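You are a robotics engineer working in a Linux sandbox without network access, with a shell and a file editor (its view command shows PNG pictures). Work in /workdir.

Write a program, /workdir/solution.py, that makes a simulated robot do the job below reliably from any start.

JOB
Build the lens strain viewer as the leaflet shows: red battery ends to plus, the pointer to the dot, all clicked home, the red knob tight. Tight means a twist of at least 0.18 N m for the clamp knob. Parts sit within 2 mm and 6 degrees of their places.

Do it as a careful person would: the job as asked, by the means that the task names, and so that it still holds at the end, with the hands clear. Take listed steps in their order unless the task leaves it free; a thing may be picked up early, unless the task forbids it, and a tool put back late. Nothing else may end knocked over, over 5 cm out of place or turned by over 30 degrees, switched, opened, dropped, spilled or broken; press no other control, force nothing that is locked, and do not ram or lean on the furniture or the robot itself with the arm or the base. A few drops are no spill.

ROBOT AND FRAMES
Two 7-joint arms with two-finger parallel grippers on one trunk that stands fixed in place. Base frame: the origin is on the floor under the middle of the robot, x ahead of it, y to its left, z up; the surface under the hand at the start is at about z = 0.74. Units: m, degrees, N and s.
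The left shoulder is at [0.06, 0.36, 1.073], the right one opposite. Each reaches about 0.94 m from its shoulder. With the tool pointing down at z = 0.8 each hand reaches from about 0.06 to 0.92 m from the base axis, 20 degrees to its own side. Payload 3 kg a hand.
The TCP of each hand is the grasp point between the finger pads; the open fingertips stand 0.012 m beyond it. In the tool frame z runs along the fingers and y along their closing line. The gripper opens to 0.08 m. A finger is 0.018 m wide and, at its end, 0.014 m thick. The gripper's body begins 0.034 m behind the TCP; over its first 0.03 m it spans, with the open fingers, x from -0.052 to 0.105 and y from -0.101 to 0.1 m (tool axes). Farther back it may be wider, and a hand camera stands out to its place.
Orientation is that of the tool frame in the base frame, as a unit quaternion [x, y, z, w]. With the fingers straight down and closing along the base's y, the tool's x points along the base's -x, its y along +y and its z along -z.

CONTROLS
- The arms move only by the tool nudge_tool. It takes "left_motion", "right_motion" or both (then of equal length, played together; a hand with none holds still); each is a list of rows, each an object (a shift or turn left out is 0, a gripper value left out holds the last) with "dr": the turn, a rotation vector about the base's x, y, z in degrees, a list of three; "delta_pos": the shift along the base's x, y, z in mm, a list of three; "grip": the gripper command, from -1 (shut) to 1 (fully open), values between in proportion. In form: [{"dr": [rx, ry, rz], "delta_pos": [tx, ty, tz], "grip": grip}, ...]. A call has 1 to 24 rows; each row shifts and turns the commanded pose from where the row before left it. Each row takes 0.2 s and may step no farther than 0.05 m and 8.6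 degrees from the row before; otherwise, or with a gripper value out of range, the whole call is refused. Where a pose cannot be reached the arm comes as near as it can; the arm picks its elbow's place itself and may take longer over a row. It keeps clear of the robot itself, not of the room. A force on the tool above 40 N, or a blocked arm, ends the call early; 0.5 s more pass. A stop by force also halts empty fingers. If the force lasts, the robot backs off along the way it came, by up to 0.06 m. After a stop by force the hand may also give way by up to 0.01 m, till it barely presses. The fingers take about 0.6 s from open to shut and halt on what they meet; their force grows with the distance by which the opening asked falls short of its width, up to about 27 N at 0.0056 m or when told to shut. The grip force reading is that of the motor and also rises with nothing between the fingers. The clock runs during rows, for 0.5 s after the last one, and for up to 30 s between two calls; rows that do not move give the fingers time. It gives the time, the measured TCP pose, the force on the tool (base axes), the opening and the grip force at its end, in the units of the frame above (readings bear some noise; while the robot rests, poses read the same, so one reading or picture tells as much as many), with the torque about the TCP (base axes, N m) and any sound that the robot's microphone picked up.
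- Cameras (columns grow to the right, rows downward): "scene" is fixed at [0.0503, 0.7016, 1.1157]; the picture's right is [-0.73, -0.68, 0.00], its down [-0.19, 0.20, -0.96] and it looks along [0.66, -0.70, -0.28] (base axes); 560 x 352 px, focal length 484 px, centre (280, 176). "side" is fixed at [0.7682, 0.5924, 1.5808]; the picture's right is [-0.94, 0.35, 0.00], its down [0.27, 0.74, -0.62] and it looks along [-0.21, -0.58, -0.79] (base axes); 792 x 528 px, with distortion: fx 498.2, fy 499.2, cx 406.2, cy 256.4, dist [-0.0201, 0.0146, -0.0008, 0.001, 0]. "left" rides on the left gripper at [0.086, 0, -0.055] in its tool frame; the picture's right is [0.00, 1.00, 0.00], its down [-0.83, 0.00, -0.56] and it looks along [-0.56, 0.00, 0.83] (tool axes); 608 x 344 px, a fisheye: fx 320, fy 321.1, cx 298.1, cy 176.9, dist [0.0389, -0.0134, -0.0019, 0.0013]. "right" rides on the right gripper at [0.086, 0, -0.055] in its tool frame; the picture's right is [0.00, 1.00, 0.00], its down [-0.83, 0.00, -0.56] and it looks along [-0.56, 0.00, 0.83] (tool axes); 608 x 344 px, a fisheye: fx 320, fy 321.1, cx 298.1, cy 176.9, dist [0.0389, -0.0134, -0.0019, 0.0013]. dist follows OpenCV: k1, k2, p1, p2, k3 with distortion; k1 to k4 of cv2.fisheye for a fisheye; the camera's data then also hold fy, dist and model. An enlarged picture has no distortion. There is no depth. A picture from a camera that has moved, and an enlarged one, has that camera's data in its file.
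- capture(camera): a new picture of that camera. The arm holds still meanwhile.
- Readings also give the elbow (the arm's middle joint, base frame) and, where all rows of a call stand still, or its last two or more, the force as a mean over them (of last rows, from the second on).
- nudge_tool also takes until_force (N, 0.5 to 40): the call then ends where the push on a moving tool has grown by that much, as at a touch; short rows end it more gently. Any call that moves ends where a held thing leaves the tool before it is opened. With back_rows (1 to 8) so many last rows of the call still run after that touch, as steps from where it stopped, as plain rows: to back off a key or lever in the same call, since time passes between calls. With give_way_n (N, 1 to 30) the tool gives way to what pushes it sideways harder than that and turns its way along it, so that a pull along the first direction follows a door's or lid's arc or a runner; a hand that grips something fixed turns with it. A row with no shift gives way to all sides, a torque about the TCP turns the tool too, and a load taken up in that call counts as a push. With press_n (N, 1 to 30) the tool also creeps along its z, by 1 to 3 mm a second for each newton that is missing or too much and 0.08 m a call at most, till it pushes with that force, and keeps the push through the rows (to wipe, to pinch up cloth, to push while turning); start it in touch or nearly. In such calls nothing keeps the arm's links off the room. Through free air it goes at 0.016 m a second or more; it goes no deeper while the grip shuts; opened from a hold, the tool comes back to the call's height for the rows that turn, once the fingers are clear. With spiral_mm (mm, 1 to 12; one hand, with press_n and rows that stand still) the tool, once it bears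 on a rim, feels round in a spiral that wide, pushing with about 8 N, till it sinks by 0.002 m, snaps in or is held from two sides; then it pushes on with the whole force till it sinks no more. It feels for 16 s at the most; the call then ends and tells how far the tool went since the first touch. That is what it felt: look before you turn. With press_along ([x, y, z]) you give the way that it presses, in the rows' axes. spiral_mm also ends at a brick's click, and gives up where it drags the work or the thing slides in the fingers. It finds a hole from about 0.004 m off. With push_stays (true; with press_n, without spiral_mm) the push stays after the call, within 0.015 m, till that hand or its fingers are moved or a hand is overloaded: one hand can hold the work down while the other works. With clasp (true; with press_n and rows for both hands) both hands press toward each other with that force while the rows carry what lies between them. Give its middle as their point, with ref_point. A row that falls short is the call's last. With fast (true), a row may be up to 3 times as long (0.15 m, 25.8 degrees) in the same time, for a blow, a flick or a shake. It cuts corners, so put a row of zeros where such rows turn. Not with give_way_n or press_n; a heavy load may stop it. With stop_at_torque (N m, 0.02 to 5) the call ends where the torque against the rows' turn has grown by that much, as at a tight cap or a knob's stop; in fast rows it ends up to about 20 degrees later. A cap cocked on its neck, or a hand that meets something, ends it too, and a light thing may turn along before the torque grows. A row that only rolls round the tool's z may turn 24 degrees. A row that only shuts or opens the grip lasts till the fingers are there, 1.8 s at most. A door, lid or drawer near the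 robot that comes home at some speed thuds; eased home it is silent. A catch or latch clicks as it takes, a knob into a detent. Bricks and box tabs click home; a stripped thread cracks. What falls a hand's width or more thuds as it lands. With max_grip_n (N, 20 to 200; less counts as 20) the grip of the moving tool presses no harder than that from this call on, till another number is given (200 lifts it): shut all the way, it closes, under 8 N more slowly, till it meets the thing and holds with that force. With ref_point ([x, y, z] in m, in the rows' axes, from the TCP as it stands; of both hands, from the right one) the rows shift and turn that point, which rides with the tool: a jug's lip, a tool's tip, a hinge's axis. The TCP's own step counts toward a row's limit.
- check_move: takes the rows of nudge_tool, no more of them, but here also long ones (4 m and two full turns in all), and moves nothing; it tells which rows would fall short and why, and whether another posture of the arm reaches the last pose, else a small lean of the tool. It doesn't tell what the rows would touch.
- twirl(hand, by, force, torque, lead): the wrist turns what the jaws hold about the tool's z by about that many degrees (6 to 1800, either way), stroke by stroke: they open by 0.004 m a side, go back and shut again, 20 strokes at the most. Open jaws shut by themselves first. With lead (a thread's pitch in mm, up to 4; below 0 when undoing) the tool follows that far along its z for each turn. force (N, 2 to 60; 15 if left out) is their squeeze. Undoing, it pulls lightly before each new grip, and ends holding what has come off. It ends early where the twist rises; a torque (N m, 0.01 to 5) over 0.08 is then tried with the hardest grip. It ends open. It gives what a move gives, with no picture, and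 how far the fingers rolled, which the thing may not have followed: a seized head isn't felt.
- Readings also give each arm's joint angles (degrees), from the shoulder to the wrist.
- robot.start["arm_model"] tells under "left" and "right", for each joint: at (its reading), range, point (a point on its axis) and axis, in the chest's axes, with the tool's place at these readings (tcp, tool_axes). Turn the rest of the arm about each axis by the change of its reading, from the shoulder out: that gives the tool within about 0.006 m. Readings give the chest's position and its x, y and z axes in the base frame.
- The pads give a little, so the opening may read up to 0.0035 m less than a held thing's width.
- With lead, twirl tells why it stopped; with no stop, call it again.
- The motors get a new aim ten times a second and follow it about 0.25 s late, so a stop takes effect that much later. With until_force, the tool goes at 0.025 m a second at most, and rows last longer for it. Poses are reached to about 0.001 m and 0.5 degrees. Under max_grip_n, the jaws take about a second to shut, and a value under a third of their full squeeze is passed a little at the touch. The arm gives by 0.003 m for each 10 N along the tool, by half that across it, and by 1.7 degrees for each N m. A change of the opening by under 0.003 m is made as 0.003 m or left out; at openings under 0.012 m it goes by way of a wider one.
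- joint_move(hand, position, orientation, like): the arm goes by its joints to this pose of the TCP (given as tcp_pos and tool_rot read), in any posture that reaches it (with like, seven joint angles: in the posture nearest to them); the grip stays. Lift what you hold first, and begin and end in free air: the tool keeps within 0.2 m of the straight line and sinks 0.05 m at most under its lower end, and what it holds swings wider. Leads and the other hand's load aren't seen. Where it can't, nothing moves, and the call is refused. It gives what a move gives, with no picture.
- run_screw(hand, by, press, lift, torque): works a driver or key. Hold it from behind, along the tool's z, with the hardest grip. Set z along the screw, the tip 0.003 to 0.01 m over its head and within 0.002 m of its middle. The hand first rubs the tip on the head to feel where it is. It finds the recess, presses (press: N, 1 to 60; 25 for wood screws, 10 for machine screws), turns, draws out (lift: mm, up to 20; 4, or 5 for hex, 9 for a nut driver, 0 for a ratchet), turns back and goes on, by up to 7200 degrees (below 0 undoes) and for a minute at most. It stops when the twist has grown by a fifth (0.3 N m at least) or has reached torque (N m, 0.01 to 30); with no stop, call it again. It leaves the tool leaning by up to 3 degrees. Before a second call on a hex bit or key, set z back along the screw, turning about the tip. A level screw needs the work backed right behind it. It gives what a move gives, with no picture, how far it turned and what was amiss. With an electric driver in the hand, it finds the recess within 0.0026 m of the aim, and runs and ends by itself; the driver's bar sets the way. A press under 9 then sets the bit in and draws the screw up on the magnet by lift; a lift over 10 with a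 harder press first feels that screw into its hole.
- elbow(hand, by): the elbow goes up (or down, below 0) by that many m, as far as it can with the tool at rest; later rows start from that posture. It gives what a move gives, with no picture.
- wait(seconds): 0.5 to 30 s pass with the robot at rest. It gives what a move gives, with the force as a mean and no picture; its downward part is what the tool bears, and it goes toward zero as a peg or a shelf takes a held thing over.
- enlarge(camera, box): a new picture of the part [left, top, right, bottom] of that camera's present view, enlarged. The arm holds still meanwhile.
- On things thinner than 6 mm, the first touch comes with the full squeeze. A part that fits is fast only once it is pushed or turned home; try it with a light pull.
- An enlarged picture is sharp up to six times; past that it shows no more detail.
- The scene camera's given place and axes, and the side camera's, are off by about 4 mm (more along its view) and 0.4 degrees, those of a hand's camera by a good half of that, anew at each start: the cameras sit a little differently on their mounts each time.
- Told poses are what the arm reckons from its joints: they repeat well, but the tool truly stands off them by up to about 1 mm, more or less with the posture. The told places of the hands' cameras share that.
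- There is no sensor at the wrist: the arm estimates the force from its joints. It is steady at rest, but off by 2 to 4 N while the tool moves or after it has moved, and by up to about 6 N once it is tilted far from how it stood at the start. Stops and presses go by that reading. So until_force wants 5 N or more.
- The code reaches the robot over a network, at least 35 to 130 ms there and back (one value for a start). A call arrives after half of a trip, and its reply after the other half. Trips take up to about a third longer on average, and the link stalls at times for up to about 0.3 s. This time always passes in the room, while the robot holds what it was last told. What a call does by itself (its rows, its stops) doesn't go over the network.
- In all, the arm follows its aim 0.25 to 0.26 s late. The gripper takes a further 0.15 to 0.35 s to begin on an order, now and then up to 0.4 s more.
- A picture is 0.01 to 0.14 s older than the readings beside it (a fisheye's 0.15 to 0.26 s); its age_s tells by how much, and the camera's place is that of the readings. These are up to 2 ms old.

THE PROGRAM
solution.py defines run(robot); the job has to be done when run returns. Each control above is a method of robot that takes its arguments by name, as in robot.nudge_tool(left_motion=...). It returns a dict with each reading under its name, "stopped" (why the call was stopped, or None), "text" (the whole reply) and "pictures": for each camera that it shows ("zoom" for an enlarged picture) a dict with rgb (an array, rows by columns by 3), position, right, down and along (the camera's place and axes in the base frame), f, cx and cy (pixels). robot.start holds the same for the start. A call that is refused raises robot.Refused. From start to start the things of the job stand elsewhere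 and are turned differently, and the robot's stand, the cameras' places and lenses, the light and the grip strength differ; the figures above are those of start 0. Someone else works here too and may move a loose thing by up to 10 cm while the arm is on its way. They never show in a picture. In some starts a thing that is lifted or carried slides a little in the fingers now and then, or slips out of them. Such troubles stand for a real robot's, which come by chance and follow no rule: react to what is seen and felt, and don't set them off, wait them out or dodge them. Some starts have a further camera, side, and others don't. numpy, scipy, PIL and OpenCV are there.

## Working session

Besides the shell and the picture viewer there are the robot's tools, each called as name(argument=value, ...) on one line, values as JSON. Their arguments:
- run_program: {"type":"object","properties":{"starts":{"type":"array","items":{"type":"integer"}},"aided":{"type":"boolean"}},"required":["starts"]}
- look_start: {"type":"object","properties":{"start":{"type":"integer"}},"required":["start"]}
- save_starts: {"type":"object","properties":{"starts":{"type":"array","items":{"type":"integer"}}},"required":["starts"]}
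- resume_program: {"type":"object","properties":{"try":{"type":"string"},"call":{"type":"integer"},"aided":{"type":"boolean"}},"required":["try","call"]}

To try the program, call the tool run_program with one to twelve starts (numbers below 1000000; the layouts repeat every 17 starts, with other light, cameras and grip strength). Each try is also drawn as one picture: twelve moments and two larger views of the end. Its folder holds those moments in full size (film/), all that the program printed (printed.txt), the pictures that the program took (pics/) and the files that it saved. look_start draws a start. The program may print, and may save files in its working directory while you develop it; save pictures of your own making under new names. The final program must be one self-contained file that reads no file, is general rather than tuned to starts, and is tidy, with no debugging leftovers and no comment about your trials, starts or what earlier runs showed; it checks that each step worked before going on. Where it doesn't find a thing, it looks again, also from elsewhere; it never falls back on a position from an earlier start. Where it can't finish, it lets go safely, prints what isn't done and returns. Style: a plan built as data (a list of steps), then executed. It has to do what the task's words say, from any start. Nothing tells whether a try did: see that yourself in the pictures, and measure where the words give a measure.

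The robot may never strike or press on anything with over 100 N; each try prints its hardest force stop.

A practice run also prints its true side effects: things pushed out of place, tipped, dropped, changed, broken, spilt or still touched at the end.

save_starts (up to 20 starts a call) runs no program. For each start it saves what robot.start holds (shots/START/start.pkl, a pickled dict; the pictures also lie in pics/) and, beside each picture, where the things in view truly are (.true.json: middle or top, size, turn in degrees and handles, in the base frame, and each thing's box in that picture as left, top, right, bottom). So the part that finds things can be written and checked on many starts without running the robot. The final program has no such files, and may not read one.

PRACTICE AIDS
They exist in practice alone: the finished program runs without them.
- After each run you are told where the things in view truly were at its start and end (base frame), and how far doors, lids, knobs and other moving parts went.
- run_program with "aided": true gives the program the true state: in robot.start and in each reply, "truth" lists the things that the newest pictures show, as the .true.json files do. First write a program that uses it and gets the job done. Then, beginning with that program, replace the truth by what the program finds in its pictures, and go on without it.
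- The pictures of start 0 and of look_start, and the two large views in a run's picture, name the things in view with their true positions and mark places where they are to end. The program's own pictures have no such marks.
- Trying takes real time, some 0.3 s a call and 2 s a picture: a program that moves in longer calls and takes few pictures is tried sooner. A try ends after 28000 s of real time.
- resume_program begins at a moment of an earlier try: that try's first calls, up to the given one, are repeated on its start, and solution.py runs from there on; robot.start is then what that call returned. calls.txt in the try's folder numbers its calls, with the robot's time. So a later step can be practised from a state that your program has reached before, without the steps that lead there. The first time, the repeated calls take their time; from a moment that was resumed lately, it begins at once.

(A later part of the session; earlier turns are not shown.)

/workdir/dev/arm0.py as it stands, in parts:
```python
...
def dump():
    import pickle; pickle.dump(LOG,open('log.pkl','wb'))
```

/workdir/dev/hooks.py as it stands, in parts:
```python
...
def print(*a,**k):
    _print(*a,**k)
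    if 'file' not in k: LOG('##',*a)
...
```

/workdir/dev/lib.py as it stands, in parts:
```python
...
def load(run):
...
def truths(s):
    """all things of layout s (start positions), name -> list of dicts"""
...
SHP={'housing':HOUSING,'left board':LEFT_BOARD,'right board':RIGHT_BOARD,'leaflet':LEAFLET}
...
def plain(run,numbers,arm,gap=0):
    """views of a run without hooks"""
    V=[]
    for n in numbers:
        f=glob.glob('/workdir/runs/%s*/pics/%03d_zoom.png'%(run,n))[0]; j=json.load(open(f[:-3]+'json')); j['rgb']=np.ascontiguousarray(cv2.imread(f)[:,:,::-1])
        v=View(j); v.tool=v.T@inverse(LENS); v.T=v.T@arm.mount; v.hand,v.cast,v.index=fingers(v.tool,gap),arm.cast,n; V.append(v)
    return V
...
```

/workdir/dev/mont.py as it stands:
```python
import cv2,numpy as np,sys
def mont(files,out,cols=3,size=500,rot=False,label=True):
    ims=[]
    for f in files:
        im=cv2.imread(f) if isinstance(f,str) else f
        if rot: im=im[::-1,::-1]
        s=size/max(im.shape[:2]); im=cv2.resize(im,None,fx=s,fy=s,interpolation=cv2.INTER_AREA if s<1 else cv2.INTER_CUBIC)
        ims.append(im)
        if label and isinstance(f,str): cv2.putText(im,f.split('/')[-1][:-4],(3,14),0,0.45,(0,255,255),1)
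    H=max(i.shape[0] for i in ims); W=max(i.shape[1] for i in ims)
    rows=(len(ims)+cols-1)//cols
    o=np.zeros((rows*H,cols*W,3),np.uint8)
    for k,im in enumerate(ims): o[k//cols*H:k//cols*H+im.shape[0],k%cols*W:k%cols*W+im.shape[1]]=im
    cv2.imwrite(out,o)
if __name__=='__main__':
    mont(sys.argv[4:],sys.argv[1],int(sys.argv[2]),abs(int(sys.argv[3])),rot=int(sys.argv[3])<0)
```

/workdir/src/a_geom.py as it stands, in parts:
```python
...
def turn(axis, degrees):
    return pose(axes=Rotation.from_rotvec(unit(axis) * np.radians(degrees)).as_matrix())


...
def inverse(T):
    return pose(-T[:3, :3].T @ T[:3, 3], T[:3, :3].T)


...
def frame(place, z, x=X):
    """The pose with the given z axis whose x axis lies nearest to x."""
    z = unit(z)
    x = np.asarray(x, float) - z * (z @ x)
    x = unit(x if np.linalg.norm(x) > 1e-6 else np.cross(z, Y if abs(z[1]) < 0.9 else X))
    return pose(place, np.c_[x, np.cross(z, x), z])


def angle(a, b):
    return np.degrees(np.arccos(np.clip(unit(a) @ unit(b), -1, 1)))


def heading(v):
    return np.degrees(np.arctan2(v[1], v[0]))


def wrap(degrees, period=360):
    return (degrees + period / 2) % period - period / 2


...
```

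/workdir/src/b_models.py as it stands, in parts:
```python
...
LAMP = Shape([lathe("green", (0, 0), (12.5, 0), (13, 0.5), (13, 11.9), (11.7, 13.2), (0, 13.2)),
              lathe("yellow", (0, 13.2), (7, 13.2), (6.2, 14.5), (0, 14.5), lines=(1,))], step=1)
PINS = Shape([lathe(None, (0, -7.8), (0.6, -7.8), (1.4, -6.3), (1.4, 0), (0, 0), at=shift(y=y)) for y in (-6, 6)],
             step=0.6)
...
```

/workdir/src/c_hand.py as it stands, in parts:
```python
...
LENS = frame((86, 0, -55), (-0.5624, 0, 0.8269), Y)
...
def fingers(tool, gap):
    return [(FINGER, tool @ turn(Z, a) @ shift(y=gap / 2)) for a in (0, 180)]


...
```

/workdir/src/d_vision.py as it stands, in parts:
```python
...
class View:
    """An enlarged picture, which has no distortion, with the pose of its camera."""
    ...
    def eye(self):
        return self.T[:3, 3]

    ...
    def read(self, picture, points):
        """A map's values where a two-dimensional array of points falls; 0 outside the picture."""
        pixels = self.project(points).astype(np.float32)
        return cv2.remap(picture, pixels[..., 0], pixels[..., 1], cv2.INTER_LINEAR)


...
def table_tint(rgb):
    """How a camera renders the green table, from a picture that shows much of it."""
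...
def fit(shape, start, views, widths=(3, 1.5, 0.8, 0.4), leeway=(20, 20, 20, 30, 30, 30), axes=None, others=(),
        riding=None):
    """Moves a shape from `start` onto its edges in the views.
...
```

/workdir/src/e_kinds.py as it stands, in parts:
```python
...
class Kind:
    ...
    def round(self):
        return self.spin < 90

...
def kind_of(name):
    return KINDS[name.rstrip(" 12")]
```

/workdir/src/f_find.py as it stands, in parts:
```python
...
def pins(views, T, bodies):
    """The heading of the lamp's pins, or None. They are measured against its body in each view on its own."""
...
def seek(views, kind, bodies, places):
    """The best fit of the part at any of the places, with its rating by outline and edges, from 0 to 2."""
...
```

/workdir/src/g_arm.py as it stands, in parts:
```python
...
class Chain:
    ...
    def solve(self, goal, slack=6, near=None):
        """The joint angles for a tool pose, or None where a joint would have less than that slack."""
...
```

View /tmp/m.png

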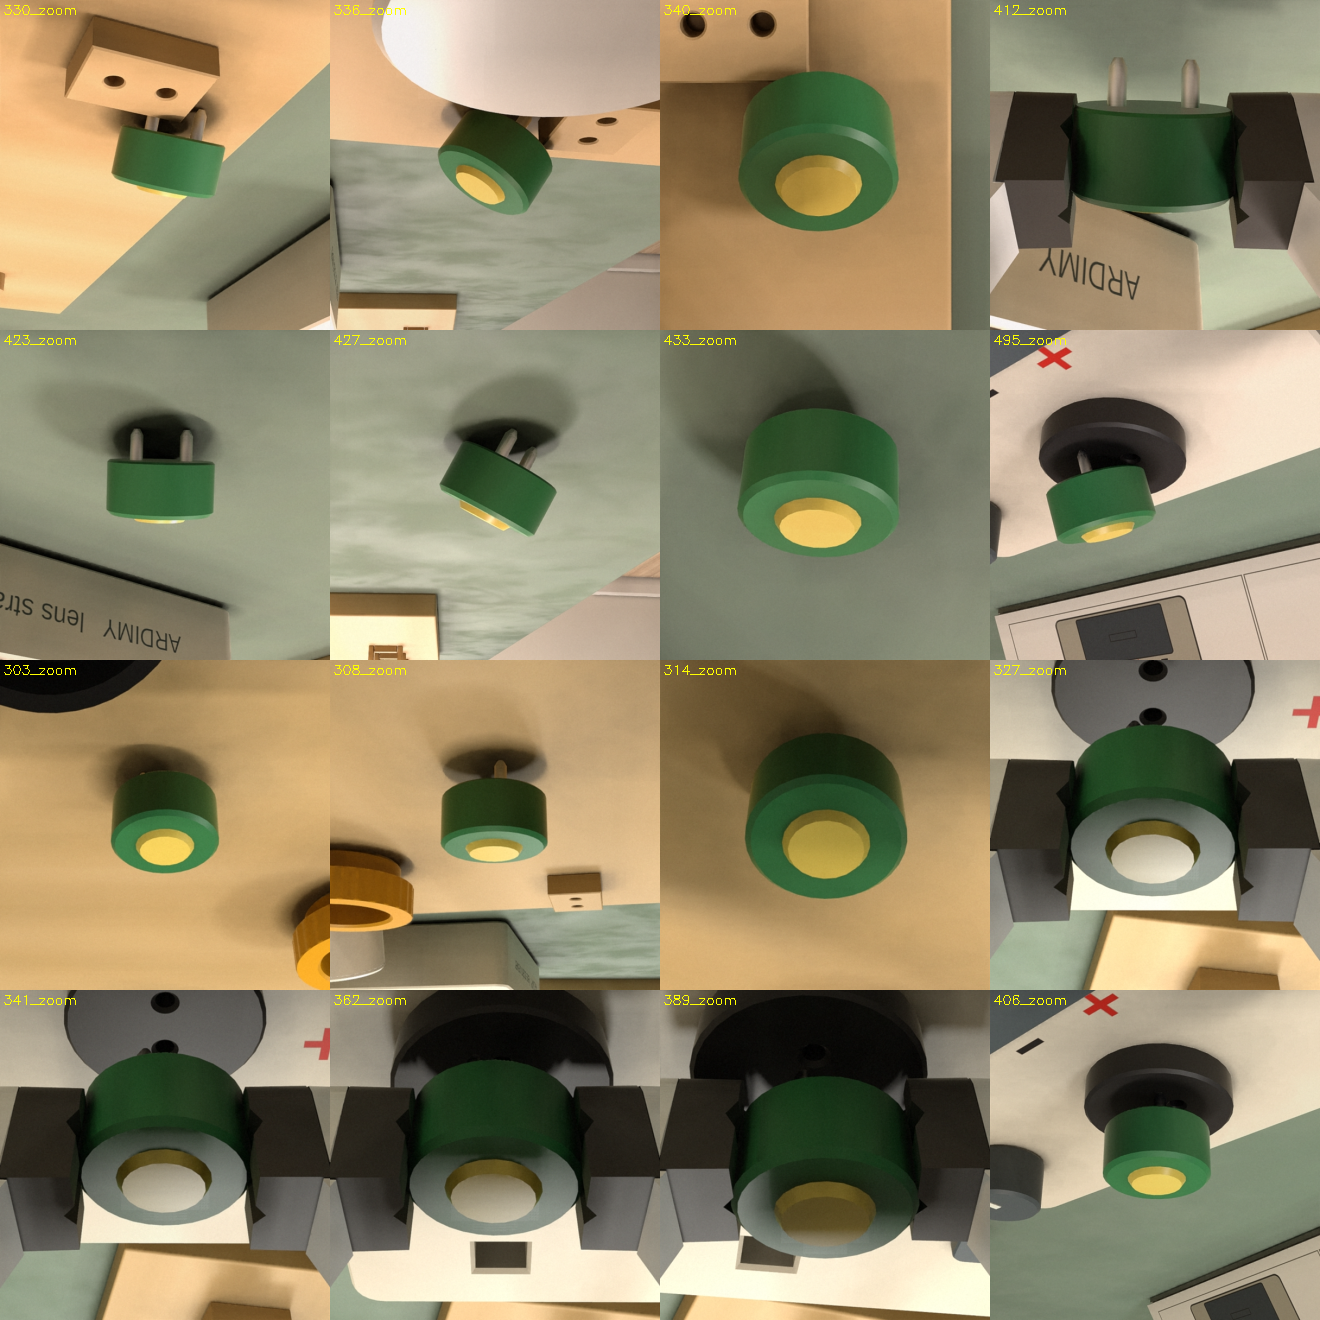

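```bash
cd /workdir/dev && cat > pin1.py <<'E'
from lib import *
class A: mount=np.eye(4); cast=None
def views(run,nums):
    a=A(); v=plain(run,[37],a,80)[0] if glob.glob('/workdir/runs/%s*/pics/037_zoom.png'%run) else None
    if v is None:
        f=sorted(glob.glob('/workdir/runs/%s*/pics/0[34]?_zoom.png'%run)); v=plain(run,[int(f[2].split('/')[-1][:3])],a,80)[0]
    a.cast=table_tint(v.rgb)
    return plain(run,nums,a,80)
def crossing(V):
    A_=sum(np.eye(3)-np.outer(v.T[:3,2],v.T[:3,2]) for v in V); b=sum((np.eye(3)-np.outer(v.T[:3,2],v.T[:3,2]))@v.eye for v in V)
    return np.linalg.solve(A_,b)
if __name__=='__main__':
  for run,nums in (('059_start244',[423,427]),('059_start244',[330,336]),('057_start233',[303,308])):
    V=views(run,nums); p=crossing(V); kind=kind_of('lamp')
    r,m=seek(V,kind,[],[p]); T=frame(m.T[:3,3],m.T[:3,2],X)
    print(run,nums,p,T[:3,3],T[:3,2],round(m.share,2))
    places=[fit(LAMP,T,[v],(1.2,.6,.4),(1,1,1,.1,.1,.1)).T for v in V]
    for a in range(0,180,15):
        k=fit(PINS,turn(Z,a),V,(1.2,.6,.4),(.05,.05,.3,.1,.1,10),others=[(LAMP,T)],riding=places)
        print('  ',a,'%.0f share %.2f surplus %.1f'%(heading(k.T[:3,0]),k.share,k.surplus))
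E
python pin1.py; cat ../src/i_grip.py
```

```text
059_start244 [423, 427] [480.96  39.27 753.1 ] [474.5   35.28 747.27] [0.42 0.36 0.83] 0.84
   0 -0 share 0.70 surplus 31.8
   15 14 share 0.84 surplus 50.9
   30 31 share 0.76 surplus 40.9
   45 43 share 0.82 surplus 52.7
   60 62 share 0.75 surplus 40.1
   75 75 share 0.76 surplus 40.7
   90 91 share 0.64 surplus 23.1
   105 102 share 0.70 surplus 32.1
   120 120 share 0.73 surplus 36.4
   135 138 share 0.73 surplus 32.4
   150 152 share 0.77 surplus 43.5
   165 162 share 0.86 surplus 57.7
059_start244 [330, 336] [ 514.74 -123.17  765.28] [ 507.93 -120.28  759.48] [ 0.53 -0.03  0.85] 0.88
   0 -3 share 0.63 surplus 16.0
   15 14 share 0.52 surplus 2.5
   30 30 share 0.57 surplus 8.2
   45 48 share 0.60 surplus 12.6
   60 59 share 0.61 surplus 13.6
   75 74 share 0.55 surplus 6.3
   90 90 share 0.59 surplus 10.9
   105 107 share 0.58 surplus 9.0
   120 119 share 0.57 surplus 7.9
   135 136 share 0.59 surplus 10.8
   150 149 share 0.67 surplus 19.9
   165 166 share 0.61 surplus 13.0
057_start233 [303, 308] [ 475.41 -249.33  767.62] [ 475.62 -248.16  757.3 ] [-0.01 -0.01  1.  ] 1.0
   0 1 share 0.77 surplus 7.7
   15 16 share 0.58 surplus 3.3
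   30 30 share 0.77 surplus 12.8
   45 45 share 0.68 surplus 8.4
   60 61 share 0.59 surplus 5.1
   75 77 share 0.79 surplus 17.6
   90 91 share 0.80 surplus 16.4
   105 103 share 0.77 surplus 15.8
   120 119 share 0.87 surplus 20.2
   135 135 share 0.88 surplus 17.2
   150 153 share 0.89 surplus 17.7
   165 162 share 0.74 surplus 8.9


# ---------------------------------------------------------------- choosing a grip

# The tool in the part's frame, the opening on the part and on the way to it, and where the part is to go.
Hold = namedtuple("Hold", "grip width opening goal price")
LEANS = {lean: turn(Y, 180 + lean) for lean in range(-180, 180, 6)}


def way_in(tool):
    """The direction, as near to straight down as can be, in which the open fingers pass a part."""
    return unit(-Z + tool[:3, 1] * tool[2, 1])


def awkward(arm, tool):
    """A small price for turning the hand away from the middle of its range."""
    return abs(wrap(heading(tool[:3, 1]) - 90 + 45 * arm.out)) / 30


def true_grips(kind, T):
    """Gives (price, grasp, lean, grip) for the grips across a part's axis at which the fingers point down."""
    level = turn(Z, heading(T[2, :2]) if kind.round and np.hypot(*T[2, :2]) > 0.06 else 0)
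    for spin, (lean, leaning) in product(np.arange(0, 360, kind.spin), LEANS.items()):
        axes = level @ turn(Z, spin) @ leaning
        tool = T @ axes
        if tool[2, 2] < -0.55 and abs(tool[2, 1]) < 0.45:
            price = 0.2 * angle(tool[:3, 2], -Z) + 40 * abs(tool[2, 1])
            for grasp, (back, more) in product(kind.grasps, ((0, 0), (1.5, 7), (3, 18))):
                grip = pose(apply(level, grasp.point) - (grasp.depth + back) * axes[:3, 2], axes[:3, :3])
                yield price + grasp.price + more, grasp, lean, grip


def rough_grips(shape, T, pitches):
    """Gives (price, width, grip) for grips from any side, where the fingers meet a part on nearly opposite points."""
    points, length = apply(T, shape.points), np.ptp(shape.points[:, 0])
    places = apply(T, shape.middle + np.outer((0, -0.36, 0.36) if length > 80 else [0], length * X))
    for place, yaw, pitch, aside, depth in product(places, range(0, 360, 8), pitches, (0, 3, -3, 6, -6), (5, 8)):
        tool = upright(place, yaw, pitch) @ shift(aside, 0, -depth)
        between = apply(inverse(tool), points)
        between = between[(np.abs(between[:, 0]) < 9) & (np.abs(between[:, 2] - 3) < 9)]
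        if len(between) > 20 and np.ptp(between[:, 1]) < 72:
            low, high = between[:, 1].min(), between[:, 1].max()
            left, right = (between[np.abs(between[:, 1] - end) < 0.7] for end in (low, high))
            price = angle(right.mean(0) - left.mean(0), Y) + 40 / min(len(left), len(right))
            yield price + 0.3 * abs(pitch) + 3 * abs(aside) + 2 * (depth - 5), high - low, \
                inverse(T) @ tool @ shift(y=(low + high) / 2)


def opening_for(room, arm, name, grip, width, margin):
    """The widest handy opening with which the hand can come to a grip, and a price for the lack of space; or None."""
    shape, T = room.things[name]
    tool = T @ grip
    if room.hand_space(tool, width, name) < margin or shape.distance(apply(grip, PALM.points)).min() < 2:
        return None
    way = [shift(*-back * way_in(tool)) @ tool for back in (0, 3, 14, 26, 40)]
    for play, price in ((9, 0), (6, 5), (4, 12), (2.5, 25)):
        opening = min(80, width + 2 * play)
        if all(room.hand_space(each, opening, name) > margin
               and shape.distance(apply(inverse(T) @ each, finger_points(opening))).min() > 1 for each in way):
            reached = all(room.posture(arm, each) is not None for each in (way[0], way[-1])) \
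                and room.open_above(way[-1], opening, name)
            return (opening, price + 6 * max(0, 3.5 - room.hand_space(way[1], opening, name))) if reached else None
    return None


def choose_hold(errand, margin):
    """The cheapest hold with which an errand can be done, or None. Tool poses that were tried before cost more."""
    room, arm, name = errand.room, errand.arm, errand.name

    def extra(grip):
        tool = room.place(name) @ grip
        return awkward(arm, tool) + 30 * sum(d < 12 and a < 14 for d, a in (apart(tool, other) for other in room.tried))

    options = [(price + extra(grip), width, grip) for price, width, grip in errand.grips() if price < np.inf]
    best = Hold(None, None, None, None, np.inf)
    for price, width, grip in sorted(options, key=lambda option: option[0]):
        if price >= best.price:
            break
        way = opening_for(room, arm, name, grip, width, margin)
        if way:
            opening, tight = way
            more, goal = errand.goal(grip, width, margin, best.price - price - tight)
            if goal is not None:
                best = Hold(grip, width, opening, goal, price + tight + more)
    return best if best.price < np.inf else None


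class Errand:
    """What an arm is to do with a part. It puts a price on each grasp, and on each pose at which the part may end."""
    margin = 1.0

    def __init__(self, room, arm, name):
        self.room, self.arm, self.name, self.kind = room, arm, name, kind_of(name)
        self.known = {}

    def grips(self):
        """Gives (price, width, grip) for each grip that may serve."""
        for price, grasp, lean, grip in true_grips(self.kind, self.room.place(self.name)):
            yield price + self.price(grasp, lean), grasp.width, grip

    def fits(self, tool, width, margin):
        """Whether the arm can come down to this pose and let go there."""
        key = (tool.round(1) + 0.0).tobytes(), margin
            self.known[key] = self.room.hand_space(tool, width + 5, self.name) > min(margin, self.margin) \
                and all(self.room.posture(self.arm, shift(z=up) @ tool) is not None for up in (0, 70)) \
                and self.room.open_above(tool, width + 5, self.name)

    def goal(self, grip, width, margin, budget=np.inf):
        """The price and the pose of the cheapest end that the hand can reach with this grip."""
        for price, T in sorted(self.goals(grip), key=lambda goal: goal[0]) if budget > 0 else ():
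            if price < budget and self.fits(T @ grip, width, margin) and self.leads_on(T):
                return price, T
        return np.inf, None

    def leads_on(self, T):
        return True


class Building(Errand):
    """The errand of taking a part to its seat, with the tool leaning by so much at most."""
    margin = 0.3

    def __init__(self, room, arm, name, seat, lean):
        super().__init__(room, arm, name)
        self.seat, self.lean = seat, lean

    def price(self, grasp, lean):
        tilt = angle(self.seat[:3, 2], Z)
        lean = min(abs(wrap(lean - tilt)), abs(wrap(lean + tilt)))
        return 0.8 * lean if grasp.price < 20 and lean < self.lean + 1 else np.inf

    def goals(self, grip):
        seat = self.seat if self.kind.period else self.seat @ turn(Z, -heading(grip[:3, 1]))
        for a in np.arange(0, 360, self.kind.period or 15):
            tool = seat @ turn(Z, a) @ grip
            if abs(tool[2, 1]) < 0.02 and tool[2, 2] < -0.5:
                yield awkward(self.arm, tool), seat @ turn(Z, a)


class Moving(Errand):
    """The errand of setting a part down on a free spot near a point, so that it can be taken better from there."""

    def __init__(self, room, arm, name, near):
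        super().__init__(room, arm, name)
        self.spots = free_spots(room, arm, name, near)

    def pitches(self, lean):
        """Gives (price, pitch) for the tool at which the part comes down on, or nearly on, a side that it rests on."""
        return [(70 * rank + 2 * abs(off), pitch)
                for rank, tilt in enumerate(self.kind.rests) for off in range(-18, 19, 6)
                for pitch in {wrap(lean + tilt + off), wrap(lean - tilt + off)} if -55 < pitch < 43]

    def price(self, grasp, lean):
        return min(self.pitches(lean), default=[np.inf])[0]

    def leads_on(self, T):
        """Whether the hand could go on from this pose: stand the part up, or take a long one either way round."""
        middle, lying = apply(T, self.kind.shape.middle), T[2, 2] < 0.5
        if lying and not self.kind.rests[0]:
            tools = [upright(middle + 6 * Z, heading(T[:3, 2]), 48)]
        elif lying or not self.kind.round:
            tools = [upright(middle + 12 * Z, heading(T[:3, 2 if lying else 0]) + a) for a in (0, 180)]
        else:
            tools = []
        return all(self.room.hand_space(tool, 60, self.name) > 1 and self.room.open_above(tool, 60, self.name)
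                   and all(self.room.posture(self.arm, shift(z=up) @ tool) is not None for up in (0, 40))
                   for tool in tools)

    def attitudes(self, grip):
        """Gives (further price, attitude) for the tool as it sets the part down, at whatever heading."""
        lean = round(heading((-grip[2, 2], grip[2, 0])))
        return [(price - self.price(None, lean), turn(Y, 180 + pitch)) for price, pitch in self.pitches(lean)]

    def goals(self, grip):
        for (price, attitude), yaw in product(self.attitudes(grip), range(0, 360, 45)):
            T = turn(Z, yaw) @ attitude @ inverse(grip)
            low = np.r_[apply(T, self.kind.shape.middle)[:2], apply(T, self.kind.shape.points)[:, 2].min()]
            for rank, spot in enumerate(self.spots):
                goal = shift(*spot - low) @ T
                again = sum(close_to(goal, before, 40, 25) for before in self.room.lain)
                yield price + 3 * rank + 20 * again + awkward(self.arm, T @ grip), goal


class Freeing(Moving):
    """The errand of taking a hemmed-in part with whatever grip there is space for, and setting it down as it lay."""

    def __init__(self, room, arm, name, near):
        super().__init__(room, arm, name, near)
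        fresh = [spot for spot in self.spots if all(np.linalg.norm(spot - tool[:3, 3]) > 50 for tool in room.tried)]
        self.spots = fresh or self.spots

    def grips(self):
        return rough_grips(self.kind.shape, self.room.place(self.name), (0, 20, -20, 40))

    def attitudes(self, grip):
        tool = self.room.place(self.name) @ grip if self.name in self.room.things else self.arm.tool
        return [(0, turn(Y, 180 + heading((-tool[2, 2], tool[2, 0]))))]

    def leads_on(self, T):
        return True


class Tipping(Moving):
    """The errand of turning a flat part that fell on its back or side so far over that it settles the right way up."""
    ATTITUDES = np.array([turn(Y, 180 + pitch) @ turn(X, roll) for pitch in range(-72, 73, 6) for roll in (0, -30, 30)])
    UPS = ATTITUDES[:, 2, :3].T
    HAND_LOWS = (np.r_[PALM.points, finger_points(45)] @ UPS).min(0)

    def prices(self, grip):
        """Prices each attitude by the part's tilt: endless where it might fall back or the hand would touch first."""
        lows = (apply(inverse(grip), self.kind.shape.points) @ self.UPS).min(0)
        tilts = np.degrees(np.arccos(np.clip(grip[2, :3] @ self.UPS, -1, 1)))
        return np.where((lows < self.HAND_LOWS - 6) & (tilts < 78), np.maximum(0.2 * tilts, 2 * tilts - 112), np.inf)

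    def grips(self):
        for price, width, grip in rough_grips(self.kind.shape, self.room.place(self.name), (0, -20, 25, 38, 48)):
            yield price + self.prices(grip).min(), width, grip

    def attitudes(self, grip):
        prices = self.prices(grip)
        return [(prices[k] - prices.min(), self.ATTITUDES[k]) for k in np.argsort(prices)[:3]]

    def leads_on(self, T):
        return True


def free_spots(room, arm, name, near):
    """Flat spots for a part near a point, with space round them, and away from tall things that cramp the hand."""
    shape = kind_of(name).shape
    spots = grid(*(np.arange(a, b, 20.0) for a, b in zip(room.area.min(0), room.area.max(0))), [TABLE_HEIGHT])
    reach = np.linalg.norm(spots[:, :2] - arm.chain.points[0, :2], axis=1)
    spots = spots[(reach > 400) & (reach < 680)]
    space = np.array([cv2.pointPolygonTest(room.area, (float(x), float(y)), True) - 20 for x, y, _ in spots])
    for board, place in (body for body in room.bodies() if body[0] in (LEFT_BOARD, RIGHT_BOARD)):
        inside = 125 - np.abs(apply(inverse(place), spots)[:, :2]).max(1)
        spots[inside > 0, 2] = place[2, 3]
        space = np.minimum(space, np.abs(inside) + 15)
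    points = np.concatenate([apply(place, other.points) for other, place in room.bodies(name)])
    low, tall = (KDTree(np.r_[points[points[:, 2] > TABLE_HEIGHT + height, :2], [(0, 0)]]).query(spots[:, :2])[0]
                 for height in (13, 55))
    space = np.minimum(space, low) - shape.reach
    headroom = np.min([tall + 50, spots[:, 1] - room.area[:, 1].min(), room.area[:, 1].max() - spots[:, 1]], 0)
    worth = np.minimum(space, 50) + 0.4 * np.minimum(headroom, 190) - 0.06 * np.linalg.norm(spots - near, axis=1)
    chosen = []
    for k in np.argsort(-worth):
        if space[k] > 10 and len(chosen) < 5 and all(np.linalg.norm(spots[k] - c) > 70 for c in chosen):
            chosen.append(spots[k])
    return chosen
```

```bash
cd /workdir && cp -r src dev/old/src_057; cat dev/hooks.py | head -120; grep -c "inspect lamp" runs/*/log.txt | grep -v ":0" | tr '\n' ' '; echo; cd dev; python - <<'E'
from lib import *
for s in range(17):
    t=truths(s).get('lamp module'); print(s,t and {k:v for k,v in t[0].items() if k in('centre','yaw','tilt','axes','rot','quat')})
print(t[0])
E
sed -n 1,56p ../src/b_models.py
```

```text
# ---- dev hooks (not in the final program)
import pickle, os, time, sys
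np.set_printoptions(precision=1,suppress=True,linewidth=220)
DEV=dict(calls=0,looks=0,tag='',b=None,start=None,resume=None,t0=time.time())
NM={'battery':'battery','cover':'battery cover','dimmer knob':'dimmer knob','lamp':'lamp module','diffuser cup':'diffuser cup','teal ring':'teal filter ring','column':'square column','filter arm':'filter arm','clamp knob':'clamp knob','yellow ring':'yellow filter ring','eyepiece':'eyepiece'}
_LOGF=open('log.txt','w')
def LOG(*a): print('[%d %.0f]'%(DEV['calls'],DEV['b'].link.reading['clock'] if DEV['b'] else 0),*a,file=_LOGF,flush=True)
_print=print
def print(*a,**k):
    _print(*a,**k)
    if 'file' not in k: LOG('##',*a)
def vs_truth(name,T):
    kind=kind_of(name); c=apply(T,kind.shape.middle-[0,0,3.9*(kind.shape is LAMP)]); L=[t for t in DEV['b'].link.reading.get('truth') or [] if t['name']==NM[kind.name]]
    s='at %s tilt %.0f yaw %.0f'%(c.round(),angle(T[:3,2],Z),heading(T[:3,0]))
    if not L: return s
    t=min(L,key=lambda t:np.linalg.norm(np.array(t['centre'])*1000-c)); return s+' | err %s true tilt %s yaw %.0f'%((c-np.array(t['centre'])*1000).round(1),t['tilt'],t['yaw'])
_look=Arm.look
def _logged_look(self,point,radius):
    v=_look(self,point,radius); DEV['calls']+=1; b=DEV['b']
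    e=dict(tag=DEV['tag']+':'+sys._getframe(1).f_code.co_name,side=self.side,T=v.T,tool=v.tool,gap=self.gap,f=v.f,centre=v.centre,mount=self.mount,point=np.array(point),radius=radius,call=DEV['calls'],cast=v.cast,
           clock=self.link.reading['clock'],truth=self.link.reading.get('truth'),joints=self.joints,load=self.load and (self.load.name,self.load.T),things={n:T for n,(s,T) in b.room.things.items()},area=b.room.area)
    with open('log.pkl','ab') as f: pickle.dump(e,f)
    v.index=DEV['looks']; DEV['looks']+=1
    return v
Arm.look=_logged_look
_call=Link.call
def _logged_call(self,name,**k):
    try: r=_call(self,name,**k)
    finally: DEV['calls']+=1
    odd=[l for l in r['text'].split('\n') if 'leant' in l or l.startswith('heard') or (l.startswith('stopped') and 'as much as was asked' not in l)]
    if odd or name=='twirl' or 'spiral_mm' in k: LOG('    !',name,[l for l in r['text'].split('\n') if not l.startswith(('left','right','chest','clock','truth','stops so'))],*([np.array(r[k['hand']+'_tcp_pos'])*1000,r[k['hand']+'_moment']] if name=='twirl' else []))
    return r
Link.call=_logged_call
_fit=fit
def fit(shape,start,views,*a,**k):
    m=_fit(shape,start,views,*a,**k); f=sys._getframe(1); who=f.f_code.co_name
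    if who=='<genexpr>': who=f.f_back.f_code.co_name
    if who in('pick','sight_support','fit_housing'):
        LOG('    fit',who,'#'+','.join(str(v.index) for v in views),'%.2f'%m.share,np.r_[apply(m.T,shape.middle)-apply(start,shape.middle),untwist(m.T@inverse(start))[3:]])
    return m
_fit_about=fit_about
def fit_about(shape,start,views,*a,**k):
    m=_fit_about(shape,start,views,*a,**k); who=sys._getframe(1).f_code.co_name
    if who in('sight_support','fit_housing'): LOG('    fit',who,'#'+','.join(str(v.index) for v in views),'%.2f'%m.share,np.r_[apply(m.T,shape.middle)-apply(start,shape.middle),untwist(m.T@inverse(start))[3:]])
    return m
_likeliest=likeliest
def likeliest(views,kind,starts,*a,**k):
    m=_likeliest(views,kind,starts,*a,**k); c=kind.shape.middle
    LOG('    fit',sys._getframe(1).f_code.co_name,'#'+','.join(str(v.index) for v in views),'%.2f'%m.share,np.r_[apply(m.T,c)-apply(starts[0],c),untwist(m.T@inverse(starts[0]))[3:]])
    return m
def wrapm(cls,name,after=None,before=None):
    f=getattr(cls,name)
    def g(self,*a,**k):
        if before: before(self,*a,**k)
        t=time.process_time(); r=f(self,*a,**k)
        if after: after(self,r,time.process_time()-t,*a,**k)
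        return r
    setattr(cls,name,g)
def _init(self,r,t,robot):
    DEV['b']=self
    if DEV['resume']:
        st=DEV['resume']; SHP={'housing':HOUSING,'left board':LEFT_BOARD,'right board':RIGHT_BOARD,'leaflet':LEAFLET}
        self.room.things={n:(SHP.get(n) or kind_of(n).shape,T) for n,T in st['things'].items()}; self.room.area=st['area']; self.room.built=list(st['built']); DEV['calls']=st['calls']
        for a in self.arms:
            a.mount,a.cast,a.aim=st['arms'][a.side]; a.aim=a.tool if a.aim is None else a.aim; self.calibrated.add(a)
            if a.side in st['parked']: self.parked.add(a)
def _pre_init(self,robot):
    if DEV['resume']:
        for k in('arm_model','pictures'): robot.start[k]=DEV['resume']['start'][k]
    DEV['start']=dict(robot.start)
wrapm(Builder,'__init__',_init,_pre_init)
def _save(self,step):
    DEV['tag']=step.part; LOG('=====',step.part,'real %.0f'%(time.time()-DEV['t0']))
    pickle.dump(dict(things={n:T for n,(s,T) in self.room.things.items()},area=self.room.area,built=self.room.built,calls=DEV['calls'],parked=[a.side for a in self.parked],
        arms={a.side:(a.mount,a.cast,a.aim) for a in self.arms},start=DEV['start']),open('state_%s.pkl'%step.part.replace(' ','_'),'wb'))
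wrapm(Builder,'fetch',before=_save)
wrapm(Scout,'calibrate',lambda s,r,t,arm,v:LOG('  calibrate',arm.side,r,untwist(arm.mount),untwist(s.room.place('housing'))))
wrapm(Scout,'spot',lambda s,r,t,name,v,h,*a:LOG('  spot',name,h,'#%d..'%v[0].index,'%.0fs'%t,'rating %.2f'%r,vs_truth(name,s.room.place(name)) if name in s.room.things else 'MISSING'))
wrapm(Scout,'inspect',lambda s,r,t,name:LOG('  inspect',name,r and '#'+','.join(str(v.index) for v in r),'%.0fs'%t,vs_truth(name,s.room.place(name)) if r else 'MISSING'))
wrapm(Builder,'choose',lambda s,r,t,step,m:LOG('  choose',type(r[0]).__name__,r[0].arm.side,'%.0fs price %.0f play %.0f tilt %.0f>%.0f'%(t,r[1].price,r[1].opening-r[1].width,angle((s.room.place(r[0].name)@r[1].grip)[:3,2],-Z),angle((r[1].goal@r[1].grip)[:3,2],-Z)),'goal',r[1].goal[:3,3].round(),'tilt %.0f'%angle(r[1].goal[:3,2],Z)))
wrapm(Builder,'pick',lambda s,r,t,e,h,v:LOG('  picked gap %.1f/%.1f'%(e.arm.gap,h.width)))
wrapm(Builder,'lower',lambda s,r,t,arm,step,goal,feeling:LOG('  lower',r,'height %.1f'%s.height(arm,goal),'off',((arm.tool@arm.load.T)[:2,3]-goal[:2,3]),arm.reading('force')))
_press=Arm.press
def _logged_press(self,enough):
    F=[]; z=self.tool[:3,3]
    def e(): F.append(self.reading('force')); return enough()
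    r=_press(self,e); F=np.array(F); LOG('  push',r,'steps %d'%(len(F)-2),'moved',self.tool[:3,3]-z,'max',F[np.abs(F).argmax(0),range(3)]); return r
Arm.press=_logged_press
wrapm(Builder,'confirm',lambda s,r,t,arm,step,goal:LOG('  confirmed',vs_truth(step.part,s.room.place(step.part))))
def resume(path):
    """dev/r.py calls this; then resume_program at the call number that the state holds"""
    DEV['resume']=st=pickle.load(open(path,'rb')); PLAN[:]=[s for s in PLAN if s.part not in st['built']]
def resume_at(run,part,view,calls):
    """as resume, with the things of a logged view"""
    resume('/workdir/runs/%s/state_%s.pkl'%(run,part)); st=DEV['resume']; f=open('/workdir/runs/%s/log.pkl'%run,'rb')
    for _ in range(view+1): e=pickle.load(f)
    st['things']=e['things']; st['calls']=calls
    st['arms']={s:(m,c,None if s==e['side'] else a) for s,(m,c,a) in st['arms'].items()}
runs/029_start15/log.txt:1 runs/030_start34/log.txt:3 runs/030_start36/log.txt:1 runs/030_start47/log.txt:4 runs/033_start51/log.txt:3 runs/033_start53/log.txt:1 runs/033_start65/log.txt:1 runs/034_start72/log.txt:1 runs/034_start73/log.txt:1 runs/034_start74/log.txt:1 runs/034_start75/log.txt:4 runs/034_start76/log.txt:40 runs/035_start68/log.txt:5 runs/035_start76/log.txt:5 runs/035_start77/log.txt:1 runs/035_start79/log.txt:1 runs/035_start80/log.txt:1 runs/035_start84/log.txt:6 runs/036_start86/log.txt:3 runs/036_start90/log.txt:1 runs/036_start95/log.txt:3 runs/036_start98/log.txt:1 runs/037_start103/log.txt:4 runs/037_start105/log.txt:4 runs/037_start107/log.txt:1 runs/037_start110/log.txt:3 runs/037_start112/log.txt:3 runs/037_start115/log.txt:1 runs/039_start119/log.txt:3 runs/039_start121/log.txt:2 runs/039_start123/log.txt:5 runs/039_start125/log.txt:1 runs/039_start128/log.txt:1 runs/039_start130/log.txt:2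 runs/042_start201/log.txt:1 runs/046_start140/log.txt:3 runs/046_start141/log.txt:3 runs/046_start142/log.txt:2 runs/046_start143/log.txt:4 runs/046_start144/log.txt:4 runs/046_start145/log.txt:2 runs/047_start140/log.txt:2 runs/047_start141/log.txt:2 runs/047_start144/log.txt:4 runs/051_start222/log.txt:3 
0 {'centre': [0.814, -0.254, 0.751], 'yaw': -55.0, 'tilt': 180}
1 {'centre': [0.663, -0.472, 0.751], 'yaw': -85.0, 'tilt': 180}
2 {'centre': [0.72, -0.161, 0.763], 'yaw': -149.0, 'tilt': 0}
3 {'centre': [0.575, -0.049, 0.751], 'yaw': 64.0, 'tilt': 180}
4 {'centre': [0.61, -0.381, 0.763], 'yaw': 51.0, 'tilt': 0}
5 {'centre': [0.527, -0.11, 0.763], 'yaw': -58.0, 'tilt': 0}
6 {'centre': [0.514, -0.122, 0.762], 'yaw': -93.0, 'tilt': 32}
7 {'centre': [0.41, -0.154, 0.751], 'yaw': 137.0, 'tilt': 180}
8 {'centre': [0.771, -0.21, 0.751], 'yaw': -159.0, 'tilt': 180}
9 {'centre': [0.654, -0.35, 0.763], 'yaw': 135.0, 'tilt': 0}
10 {'centre': [0.487, -0.199, 0.753], 'yaw': 31.0, 'tilt': 90}
11 {'centre': [0.572, -0.161, 0.763], 'yaw': -162.0, 'tilt': 0}
12 {'centre': [0.478, -0.249, 0.763], 'yaw': -116.0, 'tilt': 0}
13 {'centre': [0.345, -0.16, 0.764], 'yaw': -80.0, 'tilt': 0}
14 {'centre': [0.427, -0.221, 0.763], 'yaw': 146.0, 'tilt': 0}
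15 {'centre': [0.713, -0.196, 0.763], 'yaw': 19.0, 'tilt': 0}
16 {'centre': [0.754, -0.27, 0.753], 'yaw': -52.0, 'tilt': 90}
{'name': 'lamp module', 'centre': [0.754, -0.27, 0.753], 'size': [0.026, 0.026, 0.022], 'yaw': -52.0, 'tilt': 90, 'foot_top_z': [0.737, 0.768], 'box': [275, 379, 291, 395]}


# ---------------------------------------------------------------- what stands on the table

TABLE_HEIGHT = 740.0


def housing_shape():
    """The housing, with its origin in the middle of the top face."""
    body = Solid([(0, -38), (7, -38), (8.4, -34.7), (8.4, -1.3), (7.1, 0), (0, 0)], (60.6, 81.6), colour="white")
    socket = Solid([(0, 0), (19.1, 0), (19.1, 6.7), (18.1, 7.7), (0, 7.7)], at=shift(31), lines=(1,), colour="dark")
    shaft = block(2.25, 3, 0, 8.8, shift(33, -66), outline=False)
    clips = [block(10.3, half, -23, top, shift(-37, y), outline=False, colour="dark")
             for y, half, top in ((0, 3, -5), (-47.5, 3, -9), (-9.5, 3, -9), (9.5, 3, -9), (47.5, 3, -9))]
    marks = [mark(disc(2), 14, -66, 0), mark(bar(6.15, 6.15), 31, 68, -1.3), mark(bar(24.9, 54.2), -37, 0, -1.3)]
    for x, z in ((-3, 0), (-19.5, -22.9), (-54.5, -22.9)):
        marks += [mark(cross(4.5, 0.8), x, y, z) for y in (-45.15, 12.2)]
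        marks += [mark(bar(0.8, 3.5), x, y, z) for y in (45.15, -12.2)]
    cuts = [block(25.2, 54.5, -23, 20, shift(-37)), block(6.4, 6.4, -20, 20, shift(31, 68))]
    return Shape([body, socket, shaft, *clips], cuts, marks, step=2.5)


def board_shape(fixtures):
    """A parts board, with its origin in the middle of the top face."""
    blocks = [block(dx, dy, 0, top, shift(x, y)) for x, y, dx, dy, top in fixtures]
    return Shape([block(125, 125, -12, 0), *blocks], step=4)


HOUSING = housing_shape()
OVER_BAY = Shape([block(28, 59, 0, 4, shift(-37))], step=8)
CRADLES = [(-92.2 + x, y, dx, 2.9, top) for y in (-13.8, 24.1, 61.2, 99.1)
           for x, dx, top in ((-9.2, 1.8, 12.6), (0, 9, 4.4), (9.2, 1.8, 12.6))]
LEFT_BOARD = board_shape([(70, -80, 16, 16, 18), (76, 4.5, 26.5, 4, 7), (76, 89.2, 16, 4, 7), *CRADLES])
RIGHT_BOARD = board_shape([(-85, 85, 10, 14, 8), (74.7, 82.5, 2.4, 2.4, 8)])
LEAFLET = Shape([block(3, 214, -3, 300, shift(2) @ turn(Y, 27), colour="any"),
                 block(60, 205, 0, 130, shift(134), colour="any")], step=8)


# ---------------------------------------------------------------- the parts, with z up as they sit when built in

def lathe(colour, *profile, **more):
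    return Solid(profile, colour=colour, **more)


def pane(radius, low, high):
    """A glass or a filter, in which any colour may show."""
    return lathe("any", (0, low), (radius, low), (radius, high), (0, high), outline=False)


BATTERY = Shape([lathe("blue", (0, -25.25), (6.75, -25.25), (7.25, -24.75), (7.25, 10.5), (0, 10.5), lines=(3,)),
                 lathe("red", (0, 10.5), (7.25, 10.5), (7.25, 23), (6.75, 23.5), (0, 23.5)),
                 lathe(None, (0, 23.5), (2.3, 23.5), (2.3, 25.25), (0, 25.25), outline=False)], step=1)
COVER = Shape([block(59, 28, 3.3, 6.3, round_by=3, colour="dark"),
               Solid([(0, 0), (0.3, 0), (1.8, 1.5), (1.8, 3.3), (0, 3.3)], (52.7, 23.1), colour="dark"),
               block(17.3, 4.1, 6.3, 17.3, round_by=1.5, colour="dark")], step=2)
DIMMER = Shape([lathe("dark", (0, 0), (11.2, 0), (12, 0.8), (12, 15), (11, 16), (0, 16))], step=1)
```

```bash
cd /workdir/dev && cat > pin2.py <<'E'
"""collects lamp inspections with the true heading of the pins -> /tmp/pins.pkl"""
from lib import *
import re,os
def slim(v): return dict(T=v.T,tool=v.tool,f=v.f,centre=v.centre,cast=v.cast,file=v.file,gap=v.gap)
def entries(d):
    E=[]
    with open(d+'/log.pkl','rb') as f:
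        while True:
            try: E.append(pickle.load(f))
            except EOFError: break
    pics=sorted(glob.glob(d+'/pics/*_zoom.png'),key=lambda p:int(p.split('/')[-1].split('_')[0]))[-len(E):]
    for e,p in zip(E,pics): e['file']=p
    return E
D=[]
for d in sorted(glob.glob('/workdir/runs/*')):
    if not os.path.exists(d+'/log.txt') or not os.path.exists(d+'/log.pkl'): continue
    L=re.findall(r'inspect lamp #([\d,]+)',open(d+'/log.txt').read())
    if not L: continue
    E=entries(d)
    for l in L[:8]:
        ks=[int(k) for k in l.split(',')]
        if ks[-1]+1>=len(E) or 'lamp' not in E[ks[-1]+1]['things']: continue
        things=E[ks[-1]+1]['things']; T=things['lamp']
        tr=[t for k in ks for t in E[k]['truth'] or [] if t['name']=='lamp module']
        if not tr or T[2,2]<.4 or tr[-1]['tilt']>66 or E[ks[0]].get('cast') is None: continue
        D.append(dict(run=d.split('/')[-1],views=[{k:E[i][k] for k in('T','tool','f','centre','cast','file','gap')} for i in ks],T=T,things={n:P for n,P in things.items() if n!='lamp'},yaw=tr[-1]['yaw'],tilt=tr[-1]['tilt']))
print(len(D),'hooked')
kind=kind_of('lamp')
for d in sorted(glob.glob('/workdir/runs/*')):
    n=int(d.split('/')[-1][:3]); s=int(d.split('start')[-1]) if 'start' in d else None
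    if n not in(40,44,48,49,53,57,58,59): continue
    t=truths(s)['lamp module'][0]
    if t['tilt']>66: continue
    c=np.array(t['centre'])*1000; V=[]; cast=None
    for f in sorted(glob.glob(d+'/pics/*zoom.json'),key=lambda f:int(f.split('/')[-1].split('_')[0])):
        j=json.load(open(f)); eye=np.array(j['position'])*1000; num=int(f.split('/')[-1].split('_')[0])
        if cast is None and eye[1]<-100 and eye[2]>1050: cast=table_tint(cv2.imread(f[:-4]+'png')[:,:,::-1])
        if num>150 and 1150<j['f']<1330 and angle(c-eye,np.array(j['along']))<5 and 150<np.linalg.norm(c-eye)<190:
            j['rgb']=np.ascontiguousarray(cv2.imread(f[:-4]+'png')[:,:,::-1]); v=View(j); v.tool=v.T@inverse(LENS); v.gap=80; v.hand=fingers(v.tool,80); v.cast=cast; v.file=f[:-4]+'png'; V.append(v)
        elif V: break
    if len(V)<2: print(d,'none'); continue
    r,m=seek(V,kind,[],[c+(0,0,3)])
    if m is None or m.T[2,2]<.4: print(d,'no fit'); continue
    D.append(dict(run=d.split('/')[-1],views=[slim(v) for v in V],T=m.T,things={},yaw=t['yaw'],tilt=t['tilt']))
from pin1 import views,crossing
V=views('059_start244',[423,427])
for v,n in zip(V,(423,427)): v.file='/workdir/runs/059_start244/pics/%d_zoom.png'%n; v.gap=80
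T=seek(V,kind,[],[crossing(V)])[1].T
D.append(dict(run='059_244b',views=[slim(v) for v in V],T=T,things={},yaw=heading(T[:3,2])+90,tilt=33))
pickle.dump(D,open('/workdir/dev/pins.pkl','wb')); print(len(D))
E
python pin2.py
cat > pin3.py <<'E'
from lib import *
D=pickle.load(open('/workdir/dev/pins.pkl','rb'))
def case(e):
    V=[]
    for w in e['views']:
        v=View.__new__(View); v.__dict__.update(w); v.rgb=np.ascontiguousarray(cv2.imread(w['file'])[:,:,::-1]); v.blurred={}; v.maps=None; v.hand=fingers(v.tool,v.gap); V.append(v)
    T=e['T']; T=frame(T[:3,3],T[:3,2],X)
    bodies=[(SHP.get(m) or kind_of(m).shape,P) for m,P in e['things'].items()]
    a=min(np.arange(0,180,.5),key=lambda a:abs(wrap(2*(heading((T@turn(Z,a))[:3,1])-e['yaw']))))
    return V,T,bodies,a
def err(a,b): return wrap(2*(a-b))/2
if __name__=='__main__':
    for i,e in enumerate(D):
        V,T,bodies,a=case(e); p=pins(V[:2],T,bodies)
        print(i,e['run'][-12:],len(V),'tilt',e['tilt'],'z%.0f'%T[2,3],'err',p if p is None else round(err(p,a)),end=' | ' if i%3<2 else '\n')
E
python pin3.py
```

```text
56 hooked
/workdir/runs/058_start236 no fit
83
0 029_start15 2 tilt 0 z759 err 5 | 1 030_start34 2 tilt 32 z758 err -1 | 2 030_start36 4 tilt 32 z758 err None
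3 033_start51 2 tilt 0 z759 err 1 | 4 033_start53 3 tilt 0 z759 err None | 5 033_start65 3 tilt 0 z759 err None
6 034_start72 2 tilt 0 z759 err -1 | 7 034_start73 2 tilt 0 z759 err -2 | 8 034_start74 2 tilt 32 z759 err 61
9 034_start75 2 tilt 32 z746 err 2 | 10 035_start68 2 tilt 32 z759 err 1 | 11 035_start76 2 tilt 32 z758 err -1
12 035_start77 2 tilt 0 z759 err 1 | 13 035_start79 2 tilt 0 z759 err 0 | 14 035_start80 2 tilt 0 z759 err 2
15 035_start84 2 tilt 32 z759 err 1 | 16 035_start84 2 tilt 32 z759 err 1 | 17 036_start86 2 tilt 32 z759 err -2
18 036_start90 2 tilt 0 z759 err 0 | 19 036_start95 2 tilt 32 z759 err -1 | 20 036_start98 2 tilt 0 z760 err None
21 037_start103 2 tilt 32 z758 err 2 | 22 037_start105 2 tilt 32 z746 err 10 | 23 037_start107 2 tilt 0 z759 err 5
24 037_start110 2 tilt 32 z758 err 0 | 25 037_start112 2 tilt 32 z758 err 0 | 26 037_start115 2 tilt 0 z760 err None
27 039_start119 2 tilt 32 z758 err 1 | 28 039_start121 2 tilt 0 z759 err 0 | 29 039_start123 2 tilt 0 z759 err 0
30 039_start123 2 tilt 32 z758 err -2 | 31 039_start125 2 tilt 32 z759 err 0 | 32 039_start128 2 tilt 0 z759 err 0
33 039_start130 2 tilt 32 z758 err None | 34 042_start201 2 tilt 0 z759 err 4 | 35 046_start140 2 tilt 0 z759 err -1
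36 046_start140 2 tilt 1 z793 err 0 | 37 046_start140 2 tilt 7 z793 err -1 | 38 046_start141 2 tilt 0 z759 err 1
39 046_start141 2 tilt 2 z793 err 0 | 40 046_start141 2 tilt 6 z792 err 9 | 41 046_start142 4 tilt 32 z758 err None
42 046_start142 2 tilt 1 z793 err 1 | 43 046_start143 2 tilt 32 z758 err 2 | 44 046_start143 2 tilt 3 z793 err 0
45 046_start144 2 tilt 32 z759 err -1 | 46 046_start144 2 tilt 1 z793 err -2 | 47 046_start145 2 tilt 0 z759 err -1
48 046_start145 2 tilt 2 z793 err 1 | 49 047_start140 2 tilt 0 z759 err -2 | 50 047_start140 2 tilt 3 z794 err 0
51 047_start141 2 tilt 0 z759 err 3 | 52 047_start141 2 tilt 1 z793 err 2 | 53 047_start144 2 tilt 32 z759 err -1
54 047_start144 2 tilt 1 z793 err 0 | 55 051_start222 2 tilt 32 z759 err 1 | 56 040_start200 2 tilt 0 z762 err None
57 040_start201 2 tilt 0 z760 err 3 | 58 040_start202 2 tilt 0 z758 err -1 | 59 044_start206 2 tilt 0 z759 err -28
60 044_start208 2 tilt 0 z760 err -4 | 61 044_start209 2 tilt 0 z759 err 13 | 62 044_start210 2 tilt 32 z762 err -27
63 048_start213 2 tilt 0 z762 err 13 | 64 048_start215 2 tilt 0 z759 err -1 | 65 048_start216 2 tilt 0 z760 err -2
66 048_start217 2 tilt 0 z761 err None | 67 049_start218 2 tilt 0 z759 err 2 | 68 049_start219 2 tilt 0 z760 err 5
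69 049_start223 2 tilt 0 z761 err -30 | 70 053_start225 2 tilt 0 z760 err -3 | 71 053_start226 2 tilt 0 z759 err 2
72 053_start227 2 tilt 32 z759 err -41 | 73 057_start230 2 tilt 0 z761 err -2 | 74 057_start232 2 tilt 0 z763 err None
75 057_start233 2 tilt 0 z757 err -35 | 76 057_start234 2 tilt 0 z760 err None | 77 057_start235 2 tilt 0 z759 err 3
78 058_start240 2 tilt 0 z762 err -29 | 79 059_start242 2 tilt 0 z760 err -1 | 80 059_start243 2 tilt 0 z759 err 26
81 059_start244 2 tilt 32 z759 err -28 | 82 059_244b 2 tilt 33 z747 err -64 | 
```

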